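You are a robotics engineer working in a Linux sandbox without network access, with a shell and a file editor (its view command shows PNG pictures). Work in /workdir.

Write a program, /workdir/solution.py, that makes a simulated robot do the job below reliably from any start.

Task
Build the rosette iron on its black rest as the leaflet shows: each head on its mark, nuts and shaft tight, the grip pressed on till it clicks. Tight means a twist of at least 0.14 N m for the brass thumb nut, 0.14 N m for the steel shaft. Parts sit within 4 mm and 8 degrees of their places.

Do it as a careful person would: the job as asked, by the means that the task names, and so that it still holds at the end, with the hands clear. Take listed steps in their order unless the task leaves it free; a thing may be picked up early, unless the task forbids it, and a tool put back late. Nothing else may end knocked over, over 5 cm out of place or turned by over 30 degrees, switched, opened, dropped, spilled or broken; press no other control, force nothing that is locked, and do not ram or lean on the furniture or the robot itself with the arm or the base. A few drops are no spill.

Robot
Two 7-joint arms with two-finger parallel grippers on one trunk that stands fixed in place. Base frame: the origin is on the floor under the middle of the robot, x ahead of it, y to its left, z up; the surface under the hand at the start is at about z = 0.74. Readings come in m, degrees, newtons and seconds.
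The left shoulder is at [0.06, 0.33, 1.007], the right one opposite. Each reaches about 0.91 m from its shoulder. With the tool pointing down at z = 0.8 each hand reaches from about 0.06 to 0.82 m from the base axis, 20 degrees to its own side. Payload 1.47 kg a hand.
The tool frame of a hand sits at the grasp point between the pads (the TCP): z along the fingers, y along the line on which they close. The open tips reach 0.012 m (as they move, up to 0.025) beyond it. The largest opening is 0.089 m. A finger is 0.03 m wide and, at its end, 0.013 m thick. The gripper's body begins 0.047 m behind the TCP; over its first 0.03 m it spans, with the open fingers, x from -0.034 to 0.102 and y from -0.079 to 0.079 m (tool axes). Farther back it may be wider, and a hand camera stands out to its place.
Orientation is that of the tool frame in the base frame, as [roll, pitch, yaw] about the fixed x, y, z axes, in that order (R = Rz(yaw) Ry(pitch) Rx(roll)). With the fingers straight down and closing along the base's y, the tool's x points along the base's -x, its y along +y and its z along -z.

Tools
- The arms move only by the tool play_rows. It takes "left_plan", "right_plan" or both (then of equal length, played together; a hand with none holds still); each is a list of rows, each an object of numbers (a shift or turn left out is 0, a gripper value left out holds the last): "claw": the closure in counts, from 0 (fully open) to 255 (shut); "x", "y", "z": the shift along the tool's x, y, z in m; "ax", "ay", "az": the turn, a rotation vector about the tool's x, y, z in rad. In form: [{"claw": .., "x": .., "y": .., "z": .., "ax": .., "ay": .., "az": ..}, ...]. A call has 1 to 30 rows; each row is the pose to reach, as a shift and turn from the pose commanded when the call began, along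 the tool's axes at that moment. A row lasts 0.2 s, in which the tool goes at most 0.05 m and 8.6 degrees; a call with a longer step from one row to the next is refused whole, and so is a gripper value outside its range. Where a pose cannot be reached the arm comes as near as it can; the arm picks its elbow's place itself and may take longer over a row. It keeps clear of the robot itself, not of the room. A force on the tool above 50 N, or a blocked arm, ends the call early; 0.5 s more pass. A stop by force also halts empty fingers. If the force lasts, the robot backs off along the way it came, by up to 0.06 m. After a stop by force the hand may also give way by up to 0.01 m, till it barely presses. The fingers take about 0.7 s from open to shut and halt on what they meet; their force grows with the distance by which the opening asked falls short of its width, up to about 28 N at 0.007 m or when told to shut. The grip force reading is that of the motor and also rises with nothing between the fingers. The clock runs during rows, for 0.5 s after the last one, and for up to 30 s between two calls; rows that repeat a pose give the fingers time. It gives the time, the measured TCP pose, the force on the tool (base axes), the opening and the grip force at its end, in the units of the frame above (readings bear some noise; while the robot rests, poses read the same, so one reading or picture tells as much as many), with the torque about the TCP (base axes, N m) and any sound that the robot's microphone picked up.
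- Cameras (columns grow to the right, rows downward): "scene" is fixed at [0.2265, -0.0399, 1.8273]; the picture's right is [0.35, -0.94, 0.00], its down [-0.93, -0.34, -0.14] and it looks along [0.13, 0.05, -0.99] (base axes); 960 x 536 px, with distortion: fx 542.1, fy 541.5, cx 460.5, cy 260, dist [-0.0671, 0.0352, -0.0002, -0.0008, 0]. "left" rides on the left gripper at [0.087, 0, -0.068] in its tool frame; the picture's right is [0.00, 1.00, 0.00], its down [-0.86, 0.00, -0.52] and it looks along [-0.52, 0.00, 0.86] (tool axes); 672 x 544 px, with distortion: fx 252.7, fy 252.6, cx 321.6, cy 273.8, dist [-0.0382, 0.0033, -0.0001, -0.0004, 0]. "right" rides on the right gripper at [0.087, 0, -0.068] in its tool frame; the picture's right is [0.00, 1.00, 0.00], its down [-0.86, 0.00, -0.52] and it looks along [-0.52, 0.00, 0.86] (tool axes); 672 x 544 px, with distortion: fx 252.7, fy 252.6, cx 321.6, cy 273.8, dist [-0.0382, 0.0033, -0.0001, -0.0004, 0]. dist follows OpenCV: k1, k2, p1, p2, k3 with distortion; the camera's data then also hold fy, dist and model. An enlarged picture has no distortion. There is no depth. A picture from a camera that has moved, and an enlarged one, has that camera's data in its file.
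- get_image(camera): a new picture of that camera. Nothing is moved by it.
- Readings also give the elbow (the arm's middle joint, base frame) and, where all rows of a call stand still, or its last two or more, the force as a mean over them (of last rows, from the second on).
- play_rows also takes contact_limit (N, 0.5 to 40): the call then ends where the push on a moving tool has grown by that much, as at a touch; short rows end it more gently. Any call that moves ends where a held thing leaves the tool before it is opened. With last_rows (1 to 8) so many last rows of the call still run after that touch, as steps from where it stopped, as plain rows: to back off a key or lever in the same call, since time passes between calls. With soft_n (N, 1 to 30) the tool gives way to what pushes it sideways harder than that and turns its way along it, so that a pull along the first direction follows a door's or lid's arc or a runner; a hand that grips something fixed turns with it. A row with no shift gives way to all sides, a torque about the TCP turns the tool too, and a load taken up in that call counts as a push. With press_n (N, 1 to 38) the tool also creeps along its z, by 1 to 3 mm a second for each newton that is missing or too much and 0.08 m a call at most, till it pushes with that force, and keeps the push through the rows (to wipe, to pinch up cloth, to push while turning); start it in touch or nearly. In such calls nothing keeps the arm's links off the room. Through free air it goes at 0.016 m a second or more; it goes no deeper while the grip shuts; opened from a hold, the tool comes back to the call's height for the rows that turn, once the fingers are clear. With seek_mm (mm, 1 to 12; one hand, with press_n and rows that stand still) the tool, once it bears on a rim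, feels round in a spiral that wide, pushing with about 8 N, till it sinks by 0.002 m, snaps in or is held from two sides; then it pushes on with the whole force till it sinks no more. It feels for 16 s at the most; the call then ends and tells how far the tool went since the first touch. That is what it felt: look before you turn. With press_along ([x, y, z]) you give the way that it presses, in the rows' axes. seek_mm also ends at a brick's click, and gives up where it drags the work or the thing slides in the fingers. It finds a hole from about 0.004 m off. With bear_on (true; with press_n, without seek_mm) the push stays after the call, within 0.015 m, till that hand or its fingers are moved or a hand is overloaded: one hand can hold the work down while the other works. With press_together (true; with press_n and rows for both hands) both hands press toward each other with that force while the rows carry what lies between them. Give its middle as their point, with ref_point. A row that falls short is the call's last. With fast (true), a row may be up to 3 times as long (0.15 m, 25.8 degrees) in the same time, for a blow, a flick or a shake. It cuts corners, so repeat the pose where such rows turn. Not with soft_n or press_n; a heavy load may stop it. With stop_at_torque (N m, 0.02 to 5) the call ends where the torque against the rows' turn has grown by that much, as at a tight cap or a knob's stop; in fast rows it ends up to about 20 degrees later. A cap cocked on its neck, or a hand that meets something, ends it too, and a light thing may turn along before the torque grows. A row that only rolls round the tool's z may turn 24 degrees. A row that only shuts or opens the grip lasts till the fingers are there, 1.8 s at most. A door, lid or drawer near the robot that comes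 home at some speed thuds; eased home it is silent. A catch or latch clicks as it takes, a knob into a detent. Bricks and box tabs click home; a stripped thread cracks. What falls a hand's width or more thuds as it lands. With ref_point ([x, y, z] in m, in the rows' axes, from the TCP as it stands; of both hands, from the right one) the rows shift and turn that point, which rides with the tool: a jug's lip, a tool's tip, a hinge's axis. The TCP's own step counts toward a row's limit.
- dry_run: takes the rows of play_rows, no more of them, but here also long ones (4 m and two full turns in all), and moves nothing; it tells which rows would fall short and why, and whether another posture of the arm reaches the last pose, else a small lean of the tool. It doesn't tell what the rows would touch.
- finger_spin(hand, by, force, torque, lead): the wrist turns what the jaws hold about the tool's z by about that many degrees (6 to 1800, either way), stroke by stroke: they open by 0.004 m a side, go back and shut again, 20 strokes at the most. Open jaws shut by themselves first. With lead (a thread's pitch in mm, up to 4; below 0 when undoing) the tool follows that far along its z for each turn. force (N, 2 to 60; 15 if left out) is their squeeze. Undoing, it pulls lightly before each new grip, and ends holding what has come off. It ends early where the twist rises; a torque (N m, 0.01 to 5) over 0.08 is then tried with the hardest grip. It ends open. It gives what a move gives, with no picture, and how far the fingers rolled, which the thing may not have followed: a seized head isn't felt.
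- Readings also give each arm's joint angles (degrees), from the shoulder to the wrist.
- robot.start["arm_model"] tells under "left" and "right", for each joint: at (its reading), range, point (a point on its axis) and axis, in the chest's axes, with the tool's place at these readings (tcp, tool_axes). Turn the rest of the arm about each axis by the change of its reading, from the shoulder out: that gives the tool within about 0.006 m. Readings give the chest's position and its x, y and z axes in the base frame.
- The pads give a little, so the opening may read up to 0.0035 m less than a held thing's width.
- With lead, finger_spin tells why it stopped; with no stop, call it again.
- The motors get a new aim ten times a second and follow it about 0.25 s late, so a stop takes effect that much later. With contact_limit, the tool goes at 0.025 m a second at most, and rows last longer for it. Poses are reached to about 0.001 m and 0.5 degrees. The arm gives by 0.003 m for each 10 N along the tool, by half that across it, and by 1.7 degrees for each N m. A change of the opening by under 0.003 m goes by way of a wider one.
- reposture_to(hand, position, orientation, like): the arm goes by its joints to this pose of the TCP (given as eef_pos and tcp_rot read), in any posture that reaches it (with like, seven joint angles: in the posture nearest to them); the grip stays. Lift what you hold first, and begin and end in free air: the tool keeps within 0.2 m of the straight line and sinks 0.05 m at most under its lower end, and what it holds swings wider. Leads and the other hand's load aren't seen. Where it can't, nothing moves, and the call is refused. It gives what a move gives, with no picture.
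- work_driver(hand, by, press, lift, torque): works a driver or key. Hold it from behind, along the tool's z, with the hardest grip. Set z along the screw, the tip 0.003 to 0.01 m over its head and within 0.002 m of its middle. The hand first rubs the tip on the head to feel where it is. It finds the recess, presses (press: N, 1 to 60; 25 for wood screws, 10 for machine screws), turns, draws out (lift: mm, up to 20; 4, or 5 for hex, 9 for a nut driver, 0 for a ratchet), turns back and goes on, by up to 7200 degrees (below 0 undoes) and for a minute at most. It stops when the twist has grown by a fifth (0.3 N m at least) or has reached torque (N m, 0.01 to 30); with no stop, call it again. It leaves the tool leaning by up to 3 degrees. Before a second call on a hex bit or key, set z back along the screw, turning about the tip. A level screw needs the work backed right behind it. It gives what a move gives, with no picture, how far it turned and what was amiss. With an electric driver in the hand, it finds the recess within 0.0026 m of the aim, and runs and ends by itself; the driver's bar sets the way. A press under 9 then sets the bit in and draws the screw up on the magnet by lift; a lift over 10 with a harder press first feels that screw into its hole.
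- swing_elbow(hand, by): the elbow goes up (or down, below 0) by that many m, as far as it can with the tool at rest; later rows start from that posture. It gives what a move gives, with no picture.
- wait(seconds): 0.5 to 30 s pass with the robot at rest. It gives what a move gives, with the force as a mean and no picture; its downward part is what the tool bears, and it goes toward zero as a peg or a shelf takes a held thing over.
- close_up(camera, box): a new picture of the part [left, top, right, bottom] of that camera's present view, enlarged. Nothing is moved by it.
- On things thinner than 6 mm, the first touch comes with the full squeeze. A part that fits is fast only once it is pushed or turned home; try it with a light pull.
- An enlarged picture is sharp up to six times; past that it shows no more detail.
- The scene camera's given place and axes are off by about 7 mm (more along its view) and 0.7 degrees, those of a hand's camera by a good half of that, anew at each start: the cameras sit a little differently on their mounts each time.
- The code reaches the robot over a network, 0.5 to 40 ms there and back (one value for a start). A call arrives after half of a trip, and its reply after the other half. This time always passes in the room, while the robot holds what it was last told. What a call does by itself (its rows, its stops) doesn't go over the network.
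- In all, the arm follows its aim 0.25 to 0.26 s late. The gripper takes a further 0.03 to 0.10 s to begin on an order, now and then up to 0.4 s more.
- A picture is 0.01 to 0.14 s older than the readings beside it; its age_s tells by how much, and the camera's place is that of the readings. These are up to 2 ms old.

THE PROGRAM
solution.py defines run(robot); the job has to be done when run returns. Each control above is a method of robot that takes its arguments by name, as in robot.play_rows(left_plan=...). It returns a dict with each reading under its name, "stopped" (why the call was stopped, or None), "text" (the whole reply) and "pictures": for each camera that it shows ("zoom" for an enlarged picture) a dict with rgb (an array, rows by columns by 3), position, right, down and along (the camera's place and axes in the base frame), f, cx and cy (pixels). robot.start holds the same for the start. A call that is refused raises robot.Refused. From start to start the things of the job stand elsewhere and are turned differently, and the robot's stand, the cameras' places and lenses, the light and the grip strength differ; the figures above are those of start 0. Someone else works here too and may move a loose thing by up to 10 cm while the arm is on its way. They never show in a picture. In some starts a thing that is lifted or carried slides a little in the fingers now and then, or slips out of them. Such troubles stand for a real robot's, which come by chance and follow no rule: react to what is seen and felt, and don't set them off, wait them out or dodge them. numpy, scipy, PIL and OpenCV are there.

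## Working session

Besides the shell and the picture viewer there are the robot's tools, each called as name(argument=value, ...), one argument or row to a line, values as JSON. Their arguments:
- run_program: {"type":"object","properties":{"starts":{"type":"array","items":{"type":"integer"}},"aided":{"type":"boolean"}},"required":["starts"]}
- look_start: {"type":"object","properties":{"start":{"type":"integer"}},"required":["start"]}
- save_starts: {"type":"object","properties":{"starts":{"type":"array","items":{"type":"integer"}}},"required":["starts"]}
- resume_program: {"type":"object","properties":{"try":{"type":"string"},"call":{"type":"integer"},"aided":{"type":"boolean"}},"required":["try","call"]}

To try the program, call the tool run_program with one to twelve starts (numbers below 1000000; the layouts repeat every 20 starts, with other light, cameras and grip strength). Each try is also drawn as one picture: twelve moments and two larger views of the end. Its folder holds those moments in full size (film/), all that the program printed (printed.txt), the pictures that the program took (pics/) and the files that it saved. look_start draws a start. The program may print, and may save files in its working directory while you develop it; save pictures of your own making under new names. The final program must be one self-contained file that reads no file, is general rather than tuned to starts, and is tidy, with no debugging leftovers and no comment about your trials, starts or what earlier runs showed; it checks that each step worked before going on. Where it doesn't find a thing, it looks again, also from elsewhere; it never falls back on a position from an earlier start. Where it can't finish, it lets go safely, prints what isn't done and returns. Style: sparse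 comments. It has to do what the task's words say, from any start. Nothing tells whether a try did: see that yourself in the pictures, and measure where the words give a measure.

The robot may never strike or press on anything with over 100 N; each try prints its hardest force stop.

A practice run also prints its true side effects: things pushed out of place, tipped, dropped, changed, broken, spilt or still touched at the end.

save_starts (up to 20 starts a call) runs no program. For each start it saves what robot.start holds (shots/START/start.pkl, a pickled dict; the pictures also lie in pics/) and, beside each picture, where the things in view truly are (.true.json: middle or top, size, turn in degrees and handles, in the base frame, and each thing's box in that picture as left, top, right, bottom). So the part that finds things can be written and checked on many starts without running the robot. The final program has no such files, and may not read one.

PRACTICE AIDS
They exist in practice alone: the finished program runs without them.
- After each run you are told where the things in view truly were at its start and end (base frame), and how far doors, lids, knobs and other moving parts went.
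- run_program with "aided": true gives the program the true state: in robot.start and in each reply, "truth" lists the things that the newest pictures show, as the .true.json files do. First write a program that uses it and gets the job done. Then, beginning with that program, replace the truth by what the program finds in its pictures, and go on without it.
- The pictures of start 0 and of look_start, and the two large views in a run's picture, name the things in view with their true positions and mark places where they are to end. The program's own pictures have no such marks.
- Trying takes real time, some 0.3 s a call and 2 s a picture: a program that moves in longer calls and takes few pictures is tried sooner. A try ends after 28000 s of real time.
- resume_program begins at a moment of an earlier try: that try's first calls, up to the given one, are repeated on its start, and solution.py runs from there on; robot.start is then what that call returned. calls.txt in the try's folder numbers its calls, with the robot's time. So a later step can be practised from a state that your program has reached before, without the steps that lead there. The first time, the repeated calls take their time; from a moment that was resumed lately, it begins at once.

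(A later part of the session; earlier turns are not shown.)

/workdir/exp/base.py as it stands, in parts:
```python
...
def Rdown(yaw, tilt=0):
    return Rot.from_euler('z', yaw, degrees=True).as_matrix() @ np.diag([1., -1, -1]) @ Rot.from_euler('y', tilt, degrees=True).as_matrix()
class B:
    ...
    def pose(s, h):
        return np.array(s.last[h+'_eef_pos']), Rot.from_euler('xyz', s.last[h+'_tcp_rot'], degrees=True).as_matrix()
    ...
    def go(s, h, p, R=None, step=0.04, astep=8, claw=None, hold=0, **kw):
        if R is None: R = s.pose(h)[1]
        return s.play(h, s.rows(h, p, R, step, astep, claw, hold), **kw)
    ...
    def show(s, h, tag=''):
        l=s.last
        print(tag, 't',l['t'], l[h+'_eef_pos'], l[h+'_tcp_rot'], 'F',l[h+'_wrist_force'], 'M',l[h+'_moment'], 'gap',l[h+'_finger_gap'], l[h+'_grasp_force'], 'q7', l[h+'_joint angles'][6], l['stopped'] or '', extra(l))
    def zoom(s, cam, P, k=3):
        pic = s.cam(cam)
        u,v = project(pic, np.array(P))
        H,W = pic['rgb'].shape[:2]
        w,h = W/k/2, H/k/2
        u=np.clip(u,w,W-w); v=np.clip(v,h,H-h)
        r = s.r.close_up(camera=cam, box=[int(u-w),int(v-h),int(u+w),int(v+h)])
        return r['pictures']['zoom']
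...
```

View /workdir/v/a.png

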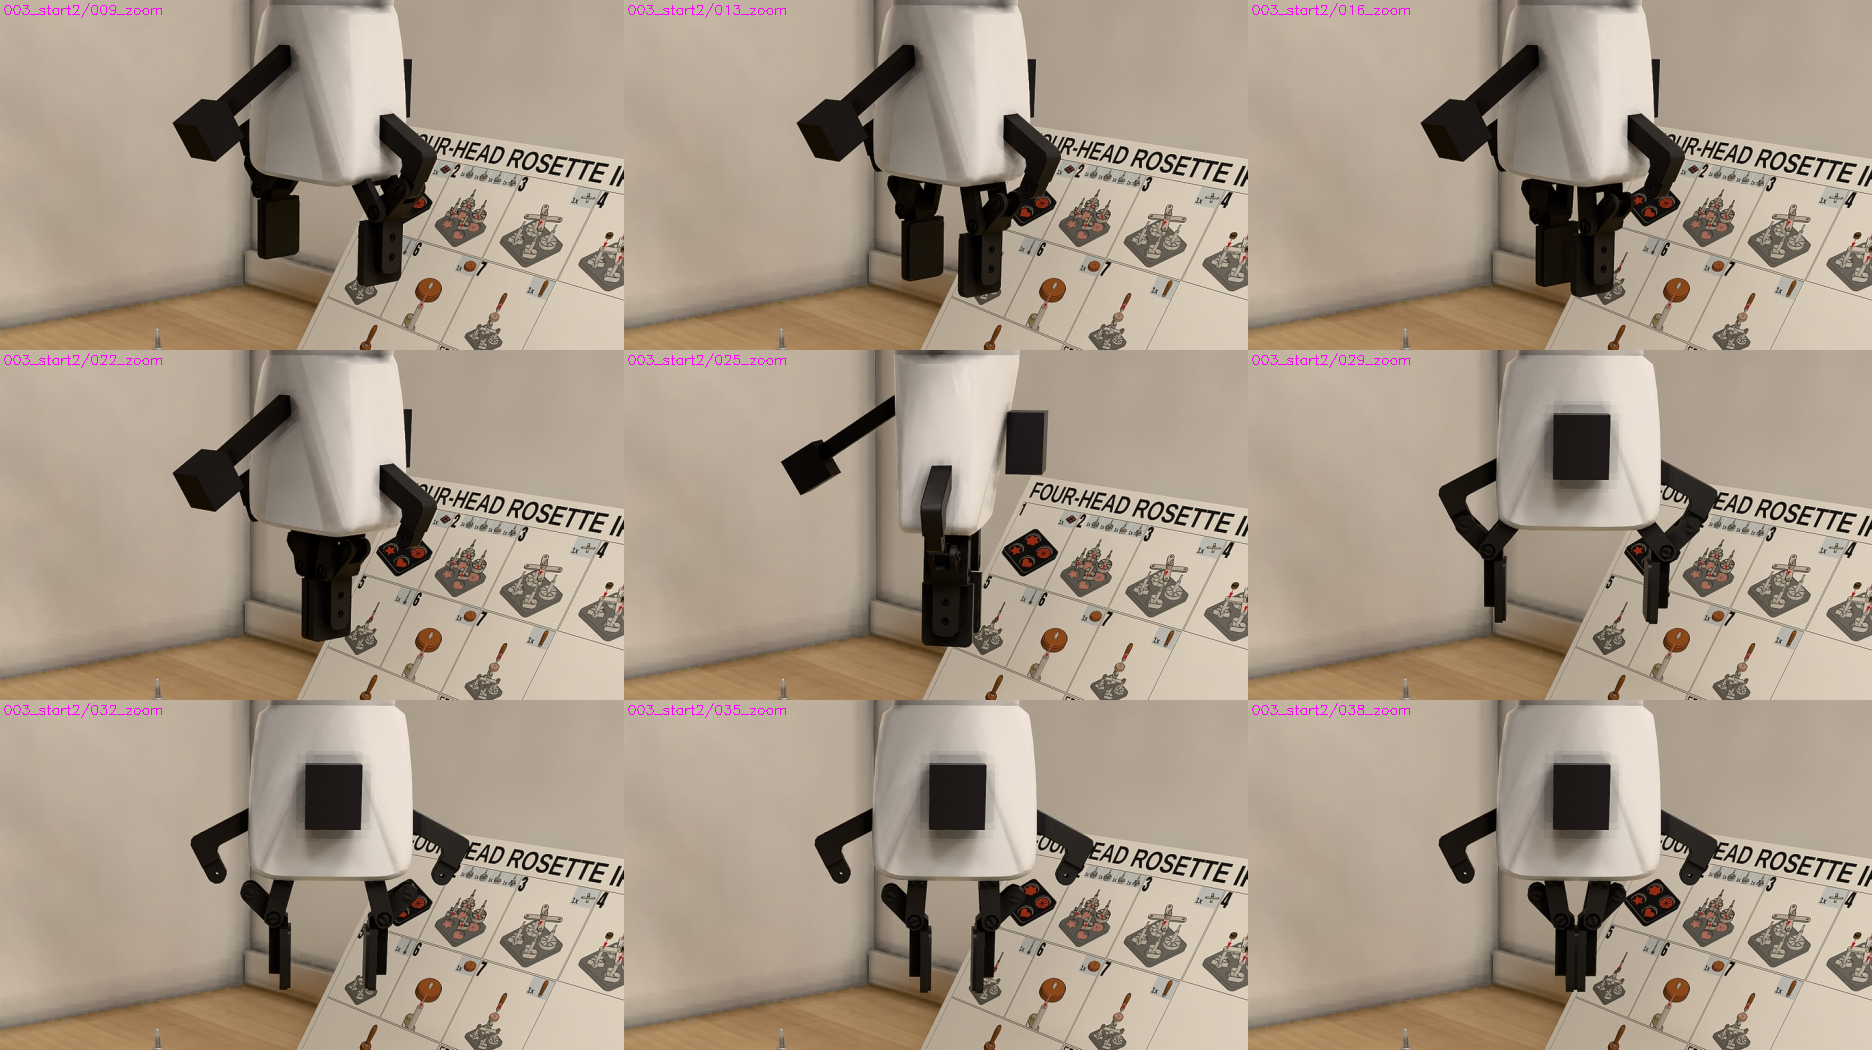

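View /workdir/v/b.png

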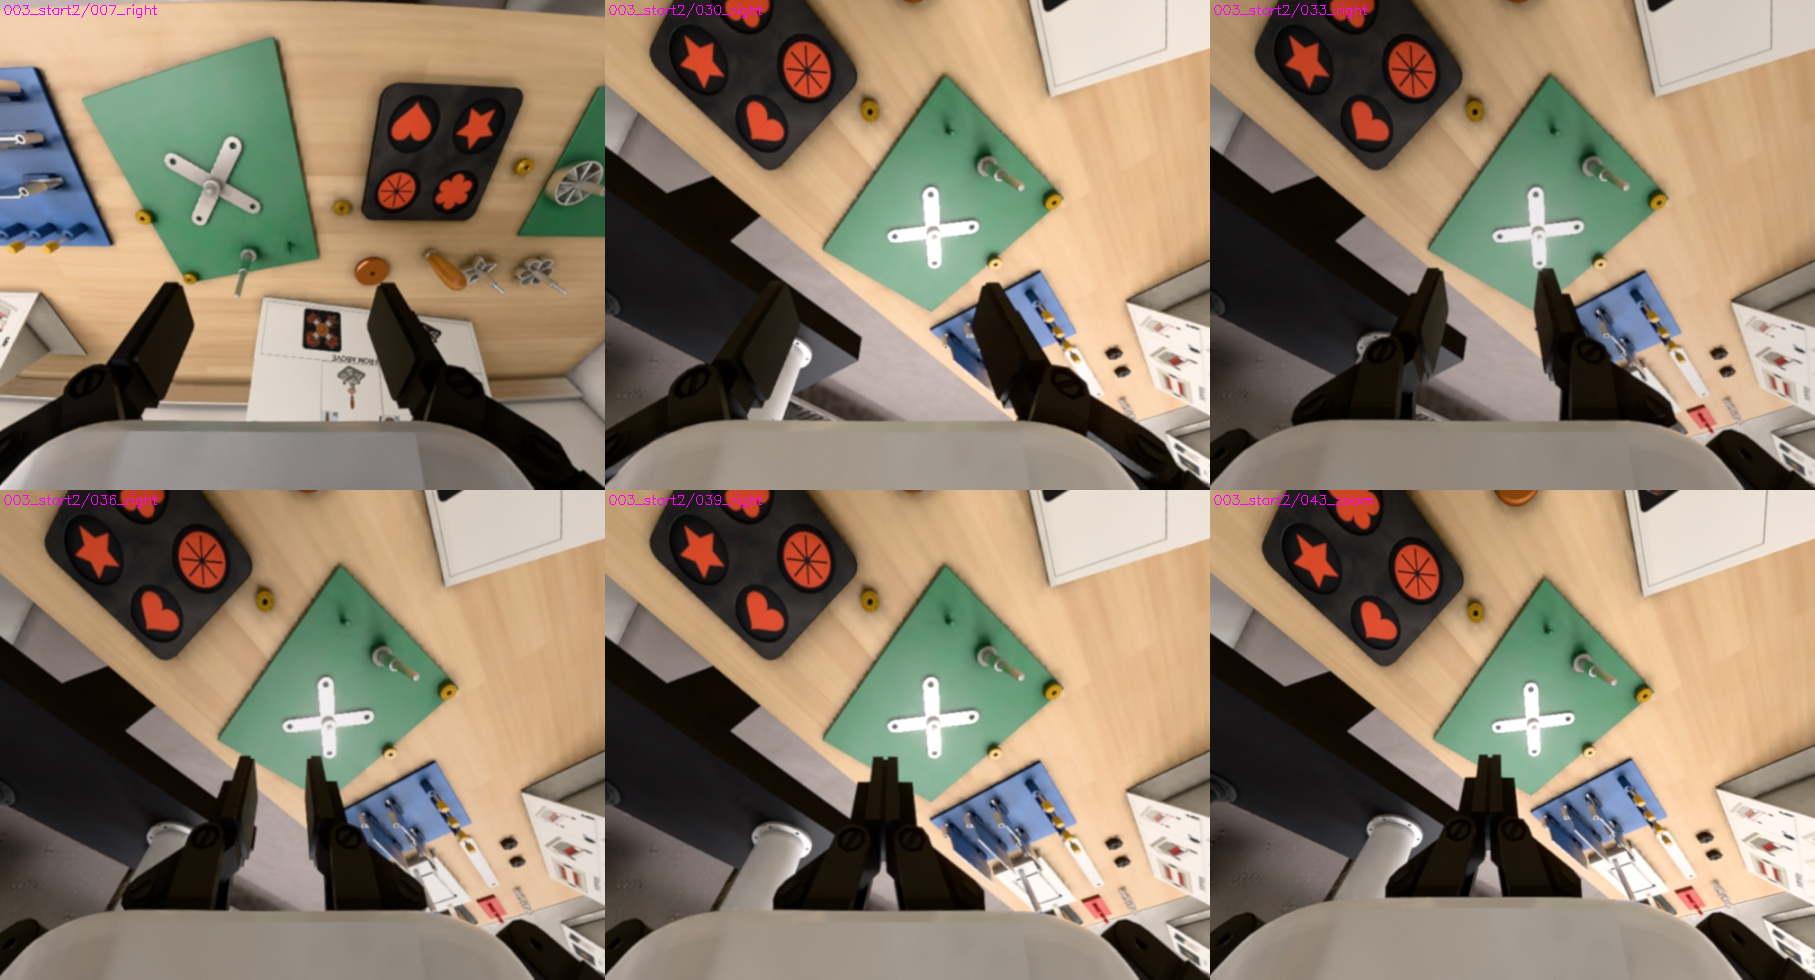

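```bash
cd /workdir; cat >> exp/base.py <<'EOF'
def aim(P, dist, yaw, tilt, off=(0,0)):
    "tool pose whose camera looks straight at P"
    R=Rdown(yaw,tilt)
    cam=np.array(P)-dist*(R@np.array([-0.5177,0,0.8556]))
    return cam-R@np.array([0.087,0,-0.068]),R
def over(P, dist, yaw, lean=0, tilt=0):
    "tool pose whose camera sees P at lean degrees from straight down"
    R=Rdown(yaw,tilt); x=Rdown(yaw)[:,0]; l=np.radians(lean)
    cam=np.array(P)+dist*(np.cos(l)*np.array([0,0,1.])+np.sin(l)*x)
    return cam-R@np.array([0.087,0,-0.068]),R
def turn_go(b,h,p,R,yaw):
    "yaw given unwrapped"
    cur=b.uy.get(h,180.)
    while abs(yaw-cur)>150:
        cur+=np.sign(yaw-cur)*100
        q=b.pose(h)[0].copy(); q[2]=max(q[2],p[2])
        b.go(h,q,Rdown(cur))
    b.go(h,p,R,hold=2); b.uy[h]=yaw
def rec(b,h,pic,tag):
    b.log.append(dict(tag=tag,h=h,pic=pic,last={k:v for k,v in b.last.items() if k!='pictures'}))
EOF
cat > exp/e2.py <<'EOF'
def run(robot):
    b=B(robot); b.uy={}
    rest=[0.45,-0.01,0.745]
    b.go('left',[0.35,0.5,1.06],Rdown(180))
    for h,yaws in (('right',[180,120,60,0]),('left',[180,240,300,360])):
        for y in yaws:
            for lean,tilt,d in ((0,0,0.24),(25,0,0.26),(0,20,0.30)):
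                p,R=over(rest,d,y,lean,tilt)
                turn_go(b,h,p,R,y); b.show(h,'v')
                rec(b,h,b.zoom(h,rest,2.2),'rest')
        if h=='right':
            things={'cross':[0.483,-0.293,0.755],'nut':[0.515,-0.122,0.746],'guard':[0.63,-0.056,0.745],'shaft':[0.587,-0.256,0.80],'grip':[0.595,0.034,0.79]}; y=170
        else:
            things={'star':[0.624,0.121,0.76],'heart':[0.48,0.347,0.765],'wheel':[0.472,0.196,0.765],'flower':[0.626,0.229,0.76]}; y=190
        for n,P in things.items():
            for lean,tilt in ((0,0),(35,0)):
                p,R=over(P,0.24,y,lean,tilt)
                turn_go(b,h,p,R,y); b.show(h,n)
                rec(b,h,b.zoom(h,P,3 if n=='cross' else 4 if n in('shaft','grip') else 6),n)
        turn_go(b,h,[0.35,-0.5 if h=='right' else 0.5,1.06],Rdown(180),180)
    for n,P in {'cross':[0.483,-0.293,0.755],'nut':[0.515,-0.122,0.746],'guard':[0.63,-0.056,0.745],'shaft':[0.587,-0.256,0.80],'grip':[0.595,0.034,0.78],'wheel':[0.472,0.196,0.778],'rest':rest}.items():
        rec(b,'scene',b.zoom('scene',P,6),n)
    pickle.dump(b.log,open('log.pkl','wb'))
EOF
cat exp/base.py exp/e2.py > solution.py
```

```text
(no output)
```

run_program(
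  starts=[2],
)

```text
start 2: the program ran to its end; ended at 101 s after 96 calls; force stops 0; side effects: none; picture: runs/004_start2/film.png
truly, at the start (base frame, m): star head middle [0.624, 0.121, 0.773], turned 179.0 degrees; heart head middle [0.48, 0.347, 0.778], turned 112.0 degrees; wheel head middle [0.472, 0.196, 0.778], turned -47.0 degrees; flower head middle [0.626, 0.229, 0.773], turned -113.0 degrees; steel cross middle [0.483, -0.293, 0.763], turned -77.0 degrees; copper splash guard middle [0.63, -0.056, 0.745], turned 54.0 degrees; brass thumb nut middle [0.454, 0.116, 0.746], turned -141.0 degrees; brass thumb nut middle [0.527, -0.4, 0.754], turned -41.0 degrees; brass thumb nut middle [0.515, -0.122, 0.746], turned 115.0 degrees; brass thumb nut middle [0.636, -0.358, 0.754], turned -40.0 degrees; steel shaft middle [0.587, -0.256, 0.799], turned -77.0 degrees; wooden grip middle [0.595, 0.034, 0.782], turned -45.0 degrees; green silicone mat middle [0.461, 0.263, 0.742], turned -90.0 degrees; green drying board middle [0.492, -0.291, 0.759], turned -77.0 degrees; black iron rest middle [0.45, -0.01, 0.746], turned -90.0 degrees; yellow mould pin middle [0.546, -0.505, 0.78], turned -90.0 degrees
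truly, at the end (base frame, m): star head middle [0.624, 0.121, 0.773], turned 179.0 degrees; heart head middle [0.48, 0.347, 0.778], turned 112.0 degrees; wheel head middle [0.472, 0.196, 0.778], turned -47.0 degrees; flower head middle [0.626, 0.229, 0.773], turned -113.0 degrees; steel cross middle [0.483, -0.293, 0.763], turned -77.0 degrees; copper splash guard middle [0.63, -0.056, 0.745], turned 54.0 degrees; brass thumb nut middle [0.454, 0.116, 0.746], turned -141.0 degrees; brass thumb nut middle [0.527, -0.4, 0.754], turned -41.0 degrees; brass thumb nut middle [0.515, -0.122, 0.746], turned 115.0 degrees; brass thumb nut middle [0.636, -0.358, 0.754], turned -40.0 degrees; steel shaft middle [0.587, -0.256, 0.799], turned -77.0 degrees; wooden grip middle [0.595, 0.034, 0.782], turned -45.0 degrees; long mould wall middle [0.37, -0.58, 0.779], turned -90.0 degrees; long mould wall middle [0.42, -0.58, 0.779], turned -90.0 degrees; short mould wall middle [0.472, -0.525, 0.779], turned -90.0 degrees; green silicone mat middle [0.461, 0.263, 0.742], turned -90.0 degrees
, -230.0] | stops so far: 1
v t 71.9 [0.4212, 0.0412, 0.951] [179.9, -19.9, -59.9] F [0.2, 0.1, -0.1] M [0.01, -0.01, 0.02] gap 0.0888 0.2 q7 -29.9  left joints allow a turn about the tool's z of: [190.0, -210.0] | stops so far: 1
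v t 74.5 [0.3629, -0.0095, 0.9174] [179.8, -0.1, -0.3] F [-0.2, -1.0, 0.2] M [-0.02, 0.0, -0.03] gap 0.0888 0.0 q7 47.9  left joints allow a turn about the tool's z of: [220.0, -120.0] | stops so far: 1
v t 76.1 [0.4734, -0.0099, 0.9115] [-179.9, 0.2, 0.0] F [-0.1, -0.1, -0.8] M [0.02, 0.01, -0.02] gap 0.0888 0.0 q7 38.6  left joints allow a turn about the tool's z of: [220.0, -140.0] | stops so far: 1
v t 77.7 [0.3918, -0.0103, 0.9517] [179.9, -19.9, 0.1] F [0.4, 0.8, 0.6] M [0.04, -0.01, -0.01] gap 0.0888 0.0 q7 65.5  left joints allow a turn about the tool's z of: [240.0, -110.0] | stops so far: 1
star t 83.6 [0.7094, 0.1371, 0.9319] [179.9, 0.0, -169.7] F [-0.9, 0.1, 1.0] M [-0.01, -0.03, 0.02] gap 0.0888 0.1 q7 -155.7  left joints allow a turn about the tool's z of: [20.0, -350.0] | stops so far: 1
star t 85.4 [0.5727, 0.1121, 0.8895] [-180.0, -0.1, -169.9] F [0.1, 0.5, -0.5] M [0.0, -0.01, 0.01] gap 0.0888 0.1 q7 -149.7  left joints allow a turn about the tool's z of: [30.0, -360.0] | stops so far: 1
heart t 87.8 [0.5666, 0.3625, 0.9359] [-179.9, 0.1, -170.1] F [-0.2, -0.6, 0.2] M [0.01, 0.0, 0.02] gap 0.0888 0.1 q7 -175.4  left joints allow a turn about the tool's z of: [0.0, -360.0] | stops so far: 1
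heart t 89.6 [0.4318, 0.338, 0.894] [-179.9, 0.1, -170.1] F [-0.5, 1.0, -0.1] M [-0.02, -0.01, -0.02] gap 0.0888 0.1 q7 -169.2  left joints allow a turn about the tool's z of: [10.0, -360.0] | stops so far: 1
wheel t 91.6 [0.557, 0.2112, 0.9368] [180.0, -0.1, -170.0] F [0.5, -0.1, -0.6] M [0.0, 0.02, -0.01] gap 0.0888 0.1 q7 -156.8  left joints allow a turn about the tool's z of: [20.0, -330.0] | stops so far: 1
wheel t 93.4 [0.4221, 0.1877, 0.8924] [180.0, -0.1, -170.0] F [-0.5, 0.5, -0.1] M [0.01, -0.01, -0.01] gap 0.0888 0.0 q7 -149.0  left joints allow a turn about the tool's z of: [30.0, -330.0] | stops so far: 1
flower t 96.0 [0.7115, 0.2427, 0.9333] [-180.0, 0.1, -169.9] F [0.5, -0.1, 0.1] M [0.0, -0.02, 0.01] gap 0.0888 0.0 q7 -162.7  left joints allow a turn about the tool's z of: [20.0, -360.0] | stops so far: 1
flower t 97.8 [0.5751, 0.2213, 0.8884] [-180.0, 0.2, -169.9] F [0.1, 0.1, 1.0] M [0.0, 0.01, -0.01] gap 0.0888 0.0 q7 -157.8  left joints allow a turn about the tool's z of: [20.0, -360.0] | stops so far: 1
```

```bash
cd /workdir; cut -c1-150 runs/004_start2/printed.txt | head -20; ls runs/004_start2 runs/004_start2/pics | grep -v json | tr '\n' ' '
```

```text
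v t 4.7 [0.5363, -0.0086, 0.9165] [180.0, 0.1, 180.0] F [0.2, 0.0, -0.1] M [-0.05, 0.05, 0.0] gap 0.0888 0.1 q7 -163.0  right joints allow a turn abou
v t 6.3 [0.427, -0.0099, 0.9126] [180.0, 0.1, 180.0] F [0.6, 0.2, 0.7] M [0.0, 0.0, -0.01] gap 0.0888 0.1 q7 -149.1  right joints allow a turn about t
v t 7.9 [0.5088, -0.011, 0.9515] [-179.9, -19.9, -179.9] F [0.1, -0.6, -0.2] M [-0.01, -0.01, -0.02] gap 0.0888 0.0 q7 -164.5  right joints allow a tu
v t 10.5 [0.4936, -0.0852, 0.9173] [-179.7, -0.2, 119.9] F [-0.3, 0.0, 0.0] M [0.0, 0.05, -0.01] gap 0.0888 0.1 q7 -112.6  right joints allow a turn a
v t 12.1 [0.4378, 0.0109, 0.9129] [179.8, -0.1, 120.0] F [0.2, -1.0, 0.0] M [0.0, -0.01, -0.02] gap 0.0888 0.0 q7 -100.9  right joints allow a turn ab
v t 13.7 [0.4796, -0.0609, 0.9511] [-179.7, -20.0, 119.9] F [-0.2, 0.2, -0.3] M [-0.01, -0.01, 0.02] gap 0.0888 0.1 q7 -118.3  right joints allow a tu
v t 16.2 [0.4083, -0.0859, 0.9162] [179.8, 0.1, 60.0] F [0.3, -0.8, -0.5] M [-0.01, 0.0, 0.01] gap 0.0888 0.1 q7 -56.5  right joints allow a turn abou
v t 17.9 [0.4597, 0.0096, 0.9134] [-179.9, -0.1, 60.1] F [-0.7, -0.8, 0.1] M [0.0, -0.01, 0.01] gap 0.0888 0.1 q7 -49.2  right joints allow a turn abo
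v t 19.4 [0.4214, -0.0607, 0.952] [-180.0, -20.1, 59.6] F [-0.1, 0.2, -0.5] M [0.04, -0.01, 0.0] gap 0.0888 0.0 q7 -64.8  right joints allow a turn ab
v t 22.0 [0.3625, -0.0102, 0.9157] [179.8, 0.0, 0.3] F [0.1, -0.1, -0.2] M [0.01, -0.01, 0.04] gap 0.0888 0.1 q7 7.5  right joints allow a turn about 
v t 23.6 [0.4736, -0.009, 0.9128] [180.0, -0.1, -0.2] F [-0.3, -0.2, 0.3] M [-0.02, 0.0, 0.01] gap 0.0888 0.1 q7 3.6  right joints allow a turn about 
v t 25.3 [0.3909, -0.0117, 0.9529] [-179.8, -20.1, 0.3] F [-0.3, -0.2, 0.2] M [0.03, 0.0, 0.03] gap 0.0888 0.0 q7 7.8  right joints allow a turn about
cross t 31.3 [0.5682, -0.3077, 0.927] [179.9, -0.1, 169.7] F [-0.5, 0.1, -0.3] M [0.02, -0.02, -0.02] gap 0.0888 0.2 q7 -149.4  right joints allow a t
cross t 33.0 [0.4333, -0.285, 0.8848] [180.0, 0.2, 170.1] F [0.2, 0.9, -0.6] M [0.03, 0.0, 0.02] gap 0.0888 0.1 q7 -142.1  right joints allow a turn a
nut t 35.4 [0.5998, -0.1363, 0.9147] [-179.6, -0.2, 170.1] F [-0.3, -0.1, -0.4] M [0.03, -0.01, -0.02] gap 0.0888 0.0 q7 -169.1  right joints allow a 
nut t 37.2 [0.466, -0.1127, 0.8752] [179.7, 0.1, 170.1] F [0.6, 0.3, -0.1] M [0.01, -0.02, -0.04] gap 0.0888 0.0 q7 -154.5  right joints allow a turn 
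guard t 39.7 [0.7148, -0.0728, 0.9172] [180.0, 0.0, 169.9] F [-0.4, 0.6, -0.4] M [-0.03, -0.01, -0.01] gap 0.0888 0.1 q7 -157.0  right joints allow a 
guard t 41.6 [0.5798, -0.0475, 0.8736] [180.0, 0.0, 169.9] F [-1.4, 0.0, -0.1] M [0.02, -0.02, 0.01] gap 0.0888 0.0 q7 -159.9  right joints allow a tu
shaft t 44.0 [0.6748, -0.2702, 0.9732] [180.0, 0.0, 169.9] F [0.3, 0.4, 0.3] M [0.02, -0.02, 0.0] gap 0.0888 0.0 q7 -175.7  right joints allow a turn 
shaft t 45.8 [0.5362, -0.248, 0.9281] [180.0, 0.0, 169.9] F [0.0, 0.3, 0.2] M [0.01, 0.05, 0.0] gap 0.0888 0.2 q7 -163.6  right joints allow a turn ab
runs/004_start2: calls.txt film film.png log.pkl pics printed.txt solution.py  runs/004_start2/pics: 000_left.png 000_right.png 000_scene.png 003_zoom.png 006_zoom.png 008_zoom.png 010_zoom.png 013_zoom.png 015_zoom.png 017_zoom.png 020_zoom.png 022_zoom.png 024_zoom.png 027_zoom.png 029_zoom.png 033_zoom.png 035_zoom.png 037_zoom.png 040_zoom.png 042_zoom.png 044_zoom.png 047_zoom.png 049_zoom.png 051_zoom.png 054_zoom.png 058_zoom.png 060_zoom.png 062_zoom.png 065_zoom.png 067_zoom.png 069_zoom.png 072_zoom.png 074_zoom.png 076_zoom.png 079_zoom.png 081_zoom.png 083_zoom.png 087_zoom.png 089_zoom.png 092_zoom.png 094_zoom.png 096_zoom.png 099_zoom.png 101_zoom.png 103_zoom.png 106_zoom.png 107_zoom.png 108_zoom.png 109_zoom.png 110_zoom.png 111_zoom.png 112_zoom.png 
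```

```bash
cd /workdir; sed -n 21,32p runs/004_start2/printed.txt | cut -c1-400; cat > tools/lm.py <<'EOF'
import sys,pickle,cv2,numpy as np
def mont(ims,out,cols,sc=1,labels=None):
    o=[]
    for k,im in enumerate(ims):
        im=cv2.resize(np.ascontiguousarray(im[...,::-1]),None,fx=sc,fy=sc,interpolation=cv2.INTER_AREA if sc<1 else cv2.INTER_CUBIC)
        if labels: cv2.putText(im,str(labels[k]),(3,14),0,0.5,(255,0,255),1)
        o.append(im)
    H=max(i.shape[0] for i in o);W=max(i.shape[1] for i in o)
    rows=(len(o)+cols-1)//cols
    M=np.zeros((rows*H,cols*W,3),np.uint8)
    for k,im in enumerate(o): M[k//cols*H:k//cols*H+im.shape[0],k%cols*W:k%cols*W+im.shape[1]]=im
    cv2.imwrite(out,M)
EOF
python3 -c "
import sys; sys.path.insert(0,'tools')
from lm import *
L=pickle.load(open('runs/004_start2/log.pkl','rb'))
S=[i for i,l in enumerate(L) if l['tag']!='rest' and l['h']=='right']+[0,1]
mont([L[i]['pic']['rgb'] for i in S],'v/a.png',4,0.72,S)
S=[i for i,l in enumerate(L) if l['tag']!='rest' and l['h']=='left']
mont([L[i]['pic']['rgb'] for i in S],'v/b.png',4,0.72,S)
"
```

```text
grip t 48.1 [0.6686, 0.0005, 0.9578] [-179.8, 0.0, 170.3] F [-0.2, -0.1, 0.5] M [0.03, -0.01, 0.02] gap 0.0888 0.1 q7 -146.4  right hand out of reach, approached as far as the arm can: row 8 (row 8: the arm is stretched; short by 0.022 m and 0.0 degrees) | right joints allow a turn about the tool's z of: [320.0, -30.0] | stops so far: 1
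grip t 50.0 [0.5447, 0.0426, 0.92] [180.0, 0.0, 169.9] F [-0.1, 0.2, -0.5] M [0.01, 0.01, -0.01] gap 0.0888 0.0 q7 -138.7  right joints allow a turn about the tool's z of: [340.0, -40.0] | stops so far: 1
v t 57.1 [0.5371, -0.0099, 0.9164] [180.0, 0.0, -180.0] F [-0.6, 0.4, -0.2] M [-0.01, 0.03, -0.02] gap 0.0888 0.1 q7 -147.0  left joints allow a turn about the tool's z of: [30.0, -350.0] | stops so far: 1
v t 58.7 [0.4272, -0.0097, 0.9129] [180.0, 0.0, -179.9] F [-0.3, 0.5, 0.1] M [0.04, 0.02, -0.02] gap 0.0888 0.1 q7 -137.9  left joints allow a turn about the tool's z of: [40.0, -320.0] | stops so far: 1
v t 60.3 [0.5087, -0.0098, 0.9519] [-179.9, -20.2, 179.8] F [0.4, -0.2, 0.0] M [-0.01, 0.01, 0.01] gap 0.0888 0.0 q7 -151.4  left joints allow a turn about the tool's z of: [30.0, -340.0] | stops so far: 1
v t 62.9 [0.4931, 0.0649, 0.9159] [-179.6, 0.1, -120.1] F [-0.2, 0.0, 0.8] M [0.0, 0.04, 0.02] gap 0.0888 0.1 q7 -91.3  left joints allow a turn about the tool's z of: [80.0, -300.0] | stops so far: 1
v t 64.5 [0.4391, -0.0306, 0.913] [179.9, 0.1, -119.9] F [0.8, 0.6, 0.2] M [0.0, 0.02, 0.01] gap 0.0888 0.0 q7 -78.6  left joints allow a turn about the tool's z of: [100.0, -290.0] | stops so far: 1
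v t 66.1 [0.4793, 0.0409, 0.9517] [179.8, -20.0, -119.9] F [0.3, 0.7, 0.1] M [0.0, -0.05, -0.01] gap 0.0888 0.2 q7 -105.6  left joints allow a turn about the tool's z of: [70.0, -280.0] | stops so far: 1
v t 68.7 [0.4063, 0.0658, 0.917] [179.8, 0.0, -59.9] F [0.1, -0.1, -0.4] M [0.01, -0.01, -0.02] gap 0.0888 0.1 q7 -22.3  left joints allow a turn about the tool's z of: [150.0, -190.0] | stops so far: 1
v t 70.3 [0.4606, -0.0304, 0.9127] [-179.7, -0.1, -59.9] F [-0.3, 0.4, -0.1] M [0.03, 0.02, -0.03] gap 0.0888 0.0 q7 -20.5  left joints allow a turn about the tool's z of: [160.0, -230.0] | stops so far: 1
v t 71.9 [0.4212, 0.0412, 0.951] [179.9, -19.9, -59.9] F [0.2, 0.1, -0.1] M [0.01, -0.01, 0.02] gap 0.0888 0.2 q7 -29.9  left joints allow a turn about the tool's z of: [190.0, -210.0] | stops so far: 1
v t 74.5 [0.3629, -0.0095, 0.9174] [179.8, -0.1, -0.3] F [-0.2, -1.0, 0.2] M [-0.02, 0.0, -0.03] gap 0.0888 0.0 q7 47.9  left joints allow a turn about the tool's z of: [220.0, -120.0] | stops so far: 1
```

View /workdir/v/a.png

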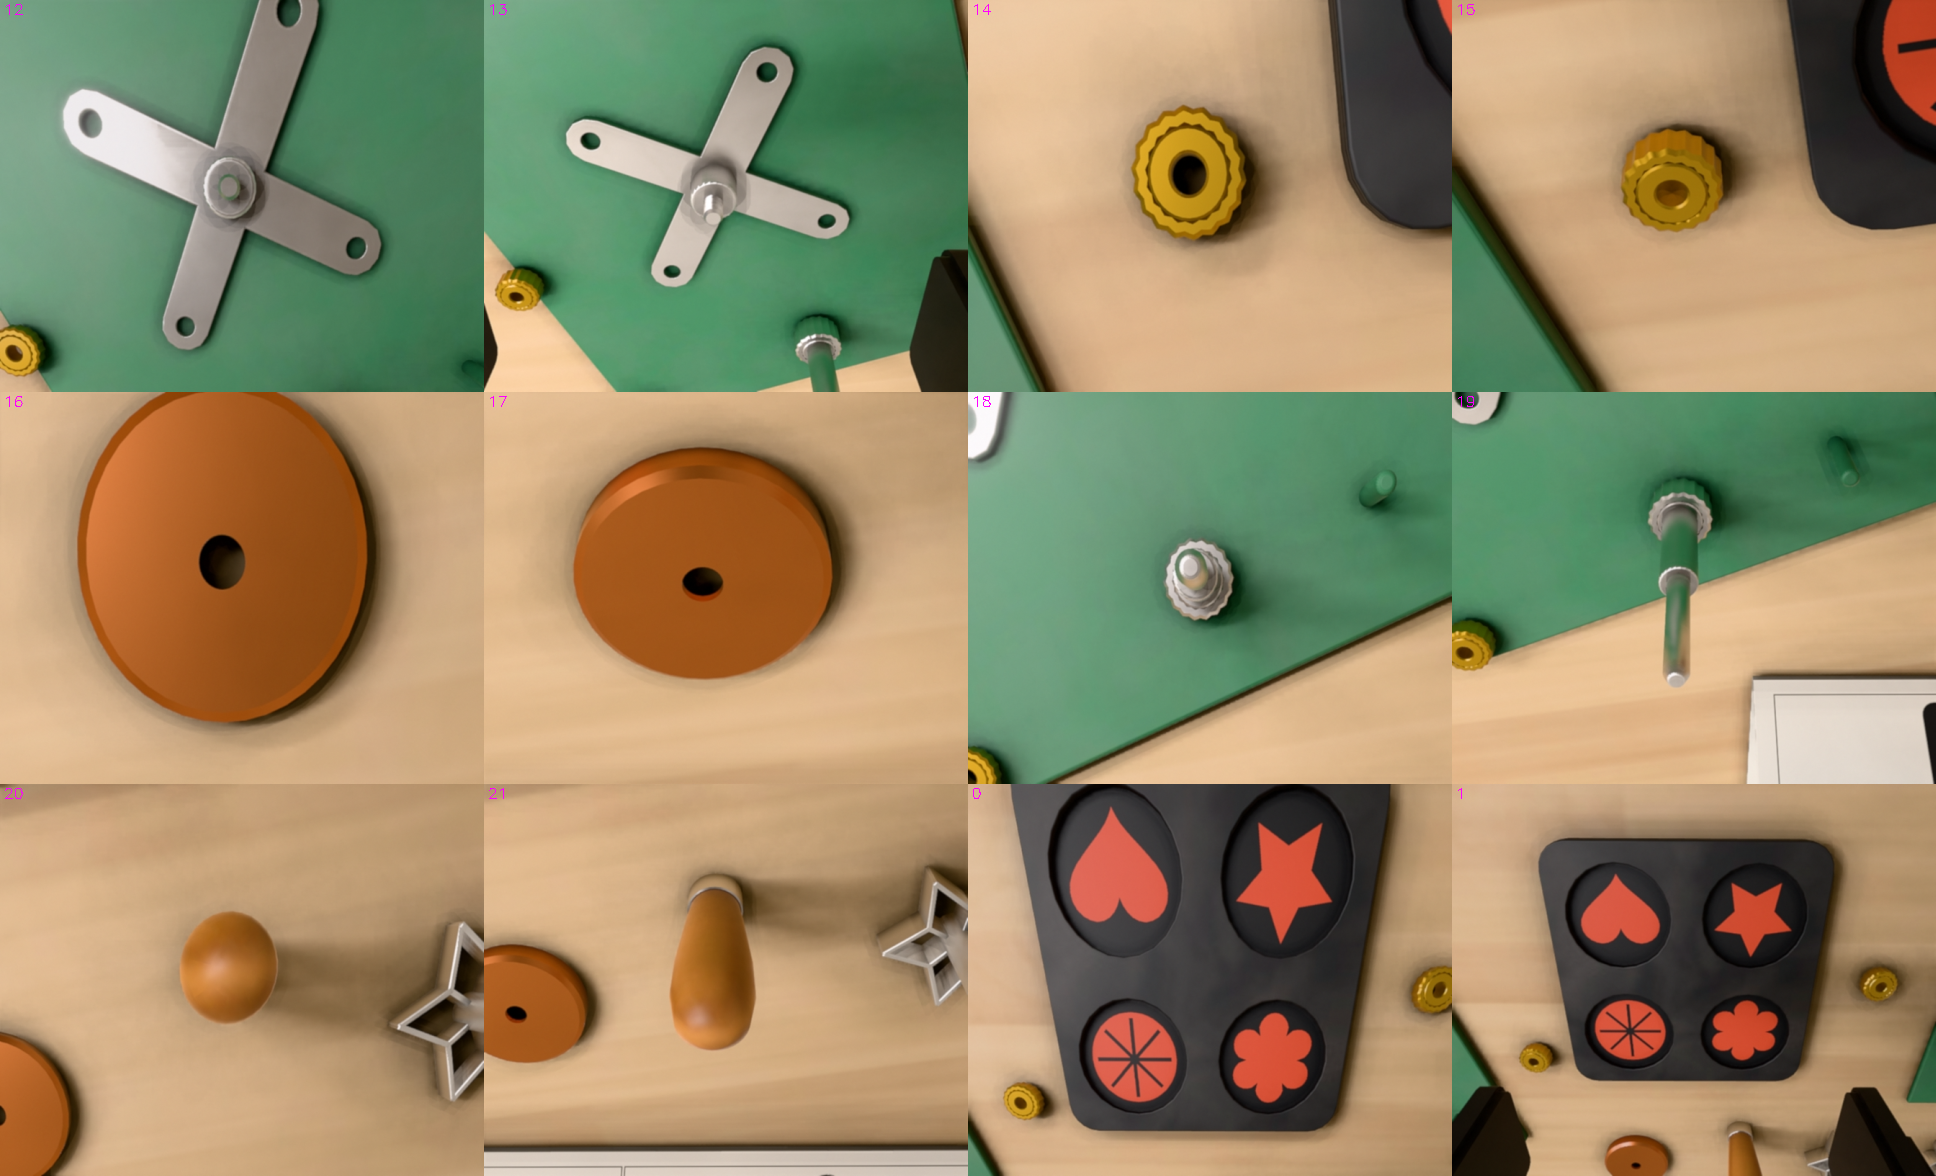

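View /workdir/v/b.png

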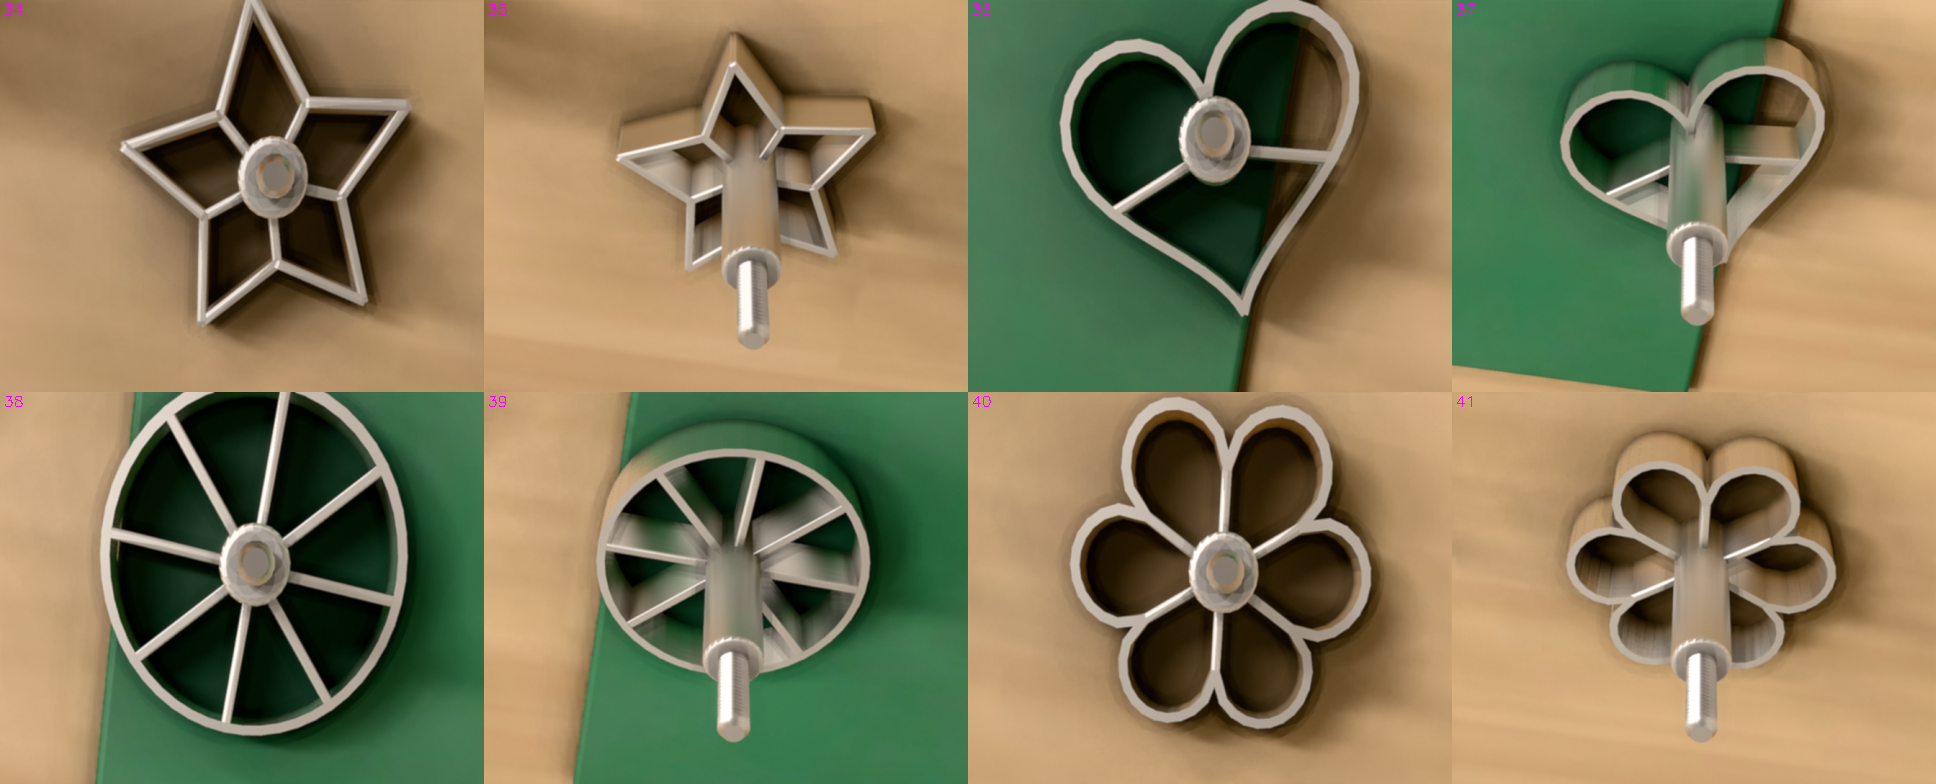

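```bash
cd /workdir; cat > tools/cal0.py <<'EOF'
import sys; sys.path.insert(0,'tools')
from lm import *
from scipy.spatial.transform import Rotation as Rot
from scipy.optimize import least_squares
np.set_printoptions(precision=2,suppress=True,linewidth=150)
L=pickle.load(open('runs/004_start2/log.pkl','rb'))
def cam(pic,c):
    R=np.c_[pic['right'],pic['down'],pic['along']]; U,_,V=np.linalg.svd(R); R=U@V
    return pic['position']+R@c[:3], R@Rot.from_rotvec(c[3:]).as_matrix()
def back(pic,c,uv,z,o=0.0):
    p,R=cam(pic,c); d=np.c_[(uv[:,0]+o-pic['cx'])/pic['f'],(uv[:,1]+o-pic['cy'])/pic['f'],np.ones(len(uv))]@R.T
    return p+d*((z-p[2])/d[:,2])[:,None]
def cen(P):
    x,y=P[:,0],P[:,1]; x0,y0=x.mean(),y.mean(); x=x-x0;y=y-y0; cr=x*np.roll(y,-1)-np.roll(x,-1)*y; A=cr.sum()/2
    return np.array([x0+((x+np.roll(x,-1))*cr).sum()/6/A,y0+((y+np.roll(y,-1))*cr).sum()/6/A]),abs(A)
def marks(pic):
    im=pic['rgb'].astype(np.float32); red=im[...,0]-im[...,1]*1.0-0.0*im[...,2]
    m=((im[...,0]>1.9*im[...,1])&(im[...,0]>100)&(im[...,1]<1.7*im[...,2])).astype(np.uint8)
    n,lab,st,_=cv2.connectedComponentsWithStats(cv2.morphologyEx(m,cv2.MORPH_CLOSE,np.ones((7,7))))
    out=[]
    for k in range(1,n):
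        x,y,w,h,a=st[k]
        if a<1500 or x<3 or y<3 or x+w>669 or y+h>541: continue
        lv=np.median(red[lab==k]); z=cv2.dilate((lab==k).astype(np.uint8),np.ones((7,7)))
        up=cv2.resize(red*z,None,fx=3,fy=3,interpolation=cv2.INTER_LINEAR)
        cs,_=cv2.findContours((up>lv/2).astype(np.uint8),cv2.RETR_EXTERNAL,cv2.CHAIN_APPROX_NONE)
        out.append((max(cs,key=len)[:,0]+0.5)/3-0.5)
    return out
C={}
if __name__=='__main__':
  for o in (0,0.5):
   for h in ('right','left'):
    V=[l['pic'] for l in L if l['tag']=='rest' and l['h']==h]
    obs=[]
    for i,pic in enumerate(V):
        for c in marks(pic):
            q,A=cen(back(pic,np.zeros(6),c,0.745)); d=q-[0.45,-0.01]
            if np.abs(d).max()<0.06: obs.append((i,int(d[0]>0)*2+int(d[1]>0),c))
    def res(x):
        return np.concatenate([cen(back(V[i],x[:6],c,x[6],o))[0]-x[7+2*k:9+2*k] for i,k,c in obs])*1e3
    x0=np.r_[np.zeros(6),0.745,np.zeros(8)+[0.45,0]*4]
    s=least_squares(res,x0,x_scale=1e-3); x=s.x
    cov=np.linalg.inv(s.jac.T@s.jac)*np.mean(s.fun**2)
    print(o,h,len(obs),'rms',np.sqrt(np.mean(s.fun**2)),'t',x[:3]*1e3,'r',np.degrees(x[3:6]),'z',x[6]*1e3,'sd',np.sqrt(np.diag(cov))[:7]*1e3)
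    print((x[7:].reshape(4,2)-[0.45,-0.01]).ravel()*1e3)
    r=s.fun.reshape(-1,2)
    print(np.array([r[[j for j,ob in enumerate(obs) if ob[0]==i]].mean(0) for i in range(len(V))]).T)
    C[h]=x[:7]
   if o==0: pickle.dump(C,open('cal2.pkl','wb'))
EOF
python3 tools/cal0.py
```

```text
0 right 46 rms 0.6361333096344305 t [4.89 8.7  0.26] r [ 0.73  0.14 -0.21] z 750.4752530131904 sd [1.06 1.68 0.68 5.18 3.44 3.1  0.83]
[-40.32 -40.52 -40.42  39.81  39.77 -40.68  39.71  39.06]
[[-0.01 -0.08  0.01 -0.44 -0.02 -0.19  0.4  -0.09  0.1   0.46 -0.17  0.01]
 [ 0.52 -0.22  0.37 -1.54  0.3   0.19  0.28 -0.11 -0.37 -0.14  0.25  0.17]]
0 left 41 rms 0.0965475274674022 t [-0.72  1.04  4.67] r [-0.13 -0.12 -0.41] z 748.7646704042158 sd [0.17 0.3  0.11 0.92 0.54 0.52 0.16]
[-39.75 -40.72 -40.13  39.22  39.97 -40.58  39.8   39.39]
[[ 0.13  0.07 -0.14  0.07 -0.05 -0.1   0.07  0.05 -0.02  0.04  0.01 -0.08]
 [ 0.04 -0.14  0.11 -0.05  0.05 -0.08 -0.1  -0.09  0.2  -0.03  0.03 -0.03]]
0.5 right 46 rms 0.638236960041235 t [4.87 8.51 0.42] r [ 0.75  0.09 -0.21] z 750.4011847319217 sd [1.06 1.68 0.69 5.2  3.45 3.11 0.84]
[-40.32 -40.52 -40.41  39.8   39.76 -40.68  39.72  39.05]
[[-0.01 -0.08  0.01 -0.44 -0.02 -0.18  0.4  -0.09  0.11  0.46 -0.17  0.01]
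 [ 0.51 -0.22  0.37 -1.55  0.3   0.19  0.28 -0.11 -0.38 -0.14  0.25  0.17]]
0.5 left 41 rms 0.09716707176876178 t [-0.73  0.86  4.82] r [-0.11 -0.16 -0.42] z 748.6879094205761 sd [0.17 0.3  0.11 0.93 0.54 0.52 0.16]
[-39.75 -40.71 -40.13  39.22  39.96 -40.58  39.8   39.38]
[[ 0.13  0.07 -0.14  0.07 -0.05 -0.1   0.07  0.06 -0.02  0.04  0.01 -0.08]
 [ 0.04 -0.14  0.11 -0.05  0.05 -0.08 -0.1  -0.09  0.2  -0.03  0.04 -0.04]]
```

```bash
cd /workdir; sed -i 's/s=least_squares(res,x0,x_scale=1e-3); x=s.x/s=least_squares(res,x0,x_scale=1e-3);s=least_squares(res,s.x,x_scale=1e-3,loss="cauchy",f_scale=0.2); x=s.x/' tools/cal0.py; python3 tools/cal0.py | head -4; cat > tools/meas.py <<'EOF'
from cal0 import *
C=pickle.load(open('cal2.pkl','rb')); C['scene']=np.zeros(7)
def proj(l,P):
    pic=l['pic']; p,R=cam(pic,C[l['h']][:6]); d=(P-p)@R
    return np.stack([d[...,0]/d[...,2]*pic['f']+pic['cx'],d[...,1]/d[...,2]*pic['f']+pic['cy']],-1)
def plane(l,c,e1,e2,hw,hh,res,grid=5):
    u,v=np.meshgrid(np.arange(-hw,hw,res),np.arange(-hh,hh,res))
    P=np.array(c)+1e-3*(u[...,None]*np.array(e1)-v[...,None]*np.array(e2))
    uv=proj(l,P).astype(np.float32)
    im=cv2.remap(l['pic']['rgb'],uv[...,0],uv[...,1],cv2.INTER_CUBIC)
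    o=im.copy()
    if grid:
      for g in range(-int(hw//grid)*grid,int(hw)+1,grid):
        x=int(round((g+hw)/res)); cv2.line(o,(x,0),(x,im.shape[0]),(0,255,255) if g else (255,0,0),1)
      for g in range(-int(hh//grid)*grid,int(hh)+1,grid):
        x=int(round((g+hh)/res)); cv2.line(o,(0,x),(im.shape[1],x),(0,255,255) if g else (255,0,0),1)
    return cv2.addWeighted(im,0.7,o,0.3,0)
def top(l,c,yaw,hw,res,grid=5):
    a=np.radians(yaw); return plane(l,c,[np.cos(a),np.sin(a),0],[-np.sin(a),np.cos(a),0],hw,hw,res,grid)
def side(l,c,hw,hh,res,grid=5):
    d=np.array(c)-l['pic']['position']; e=np.array([d[1],-d[0],0]); e/=np.linalg.norm(e)
    return plane(l,c,e,[0,0,1],hw,hh,res,grid)
if __name__=='__main__':
    mont([top(L[22],[0.45,-0.01,0.7485],-90,85,0.18,10),L[3]['pic']['rgb']],'v/a.png',2)
    print([(i,l['tag'],l['h']) for i,l in enumerate(L) if l['h']=='scene'])
    mont([side(L[42],[0.483,-0.293,0.763],25,25,0.1),side(L[43],[0.515,-0.122,0.746],20,25,0.1),side(L[44],[0.63,-0.056,0.745],35,25,0.1)],'v/c.png',3)
    mont([side(L[45],[0.587,-0.256,0.799],20,60,0.12),side(L[46],[0.595,0.034,0.782],20,60,0.12),side(L[47],[0.472,0.196,0.778],40,60,0.12)],'v/b.png',3)
EOF
python3 tools/meas.py
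```

```text
0 right 46 rms 0.7089837148621656 t [4.71 6.02 1.72] r [ 0.29  0.2  -0.39] z 749.5148670037374 sd [1.82 3.02 1.23 9.44 5.8  5.27 1.49]
[-40.11 -40.43 -40.45  39.57  39.69 -40.36  39.55  39.62]
[[ 0.41 -0.13  0.03 -0.58 -0.02 -0.21  0.05 -0.04  0.09  0.08 -0.09  0.01]
 [ 0.01 -0.4   0.14 -2.22  0.19 -0.02  0.09 -0.24 -0.55 -0.01  0.05  0.02]]
[(42, 'cross', 'scene'), (43, 'nut', 'scene'), (44, 'guard', 'scene'), (45, 'shaft', 'scene'), (46, 'grip', 'scene'), (47, 'wheel', 'scene'), (48, 'rest', 'scene')]
```

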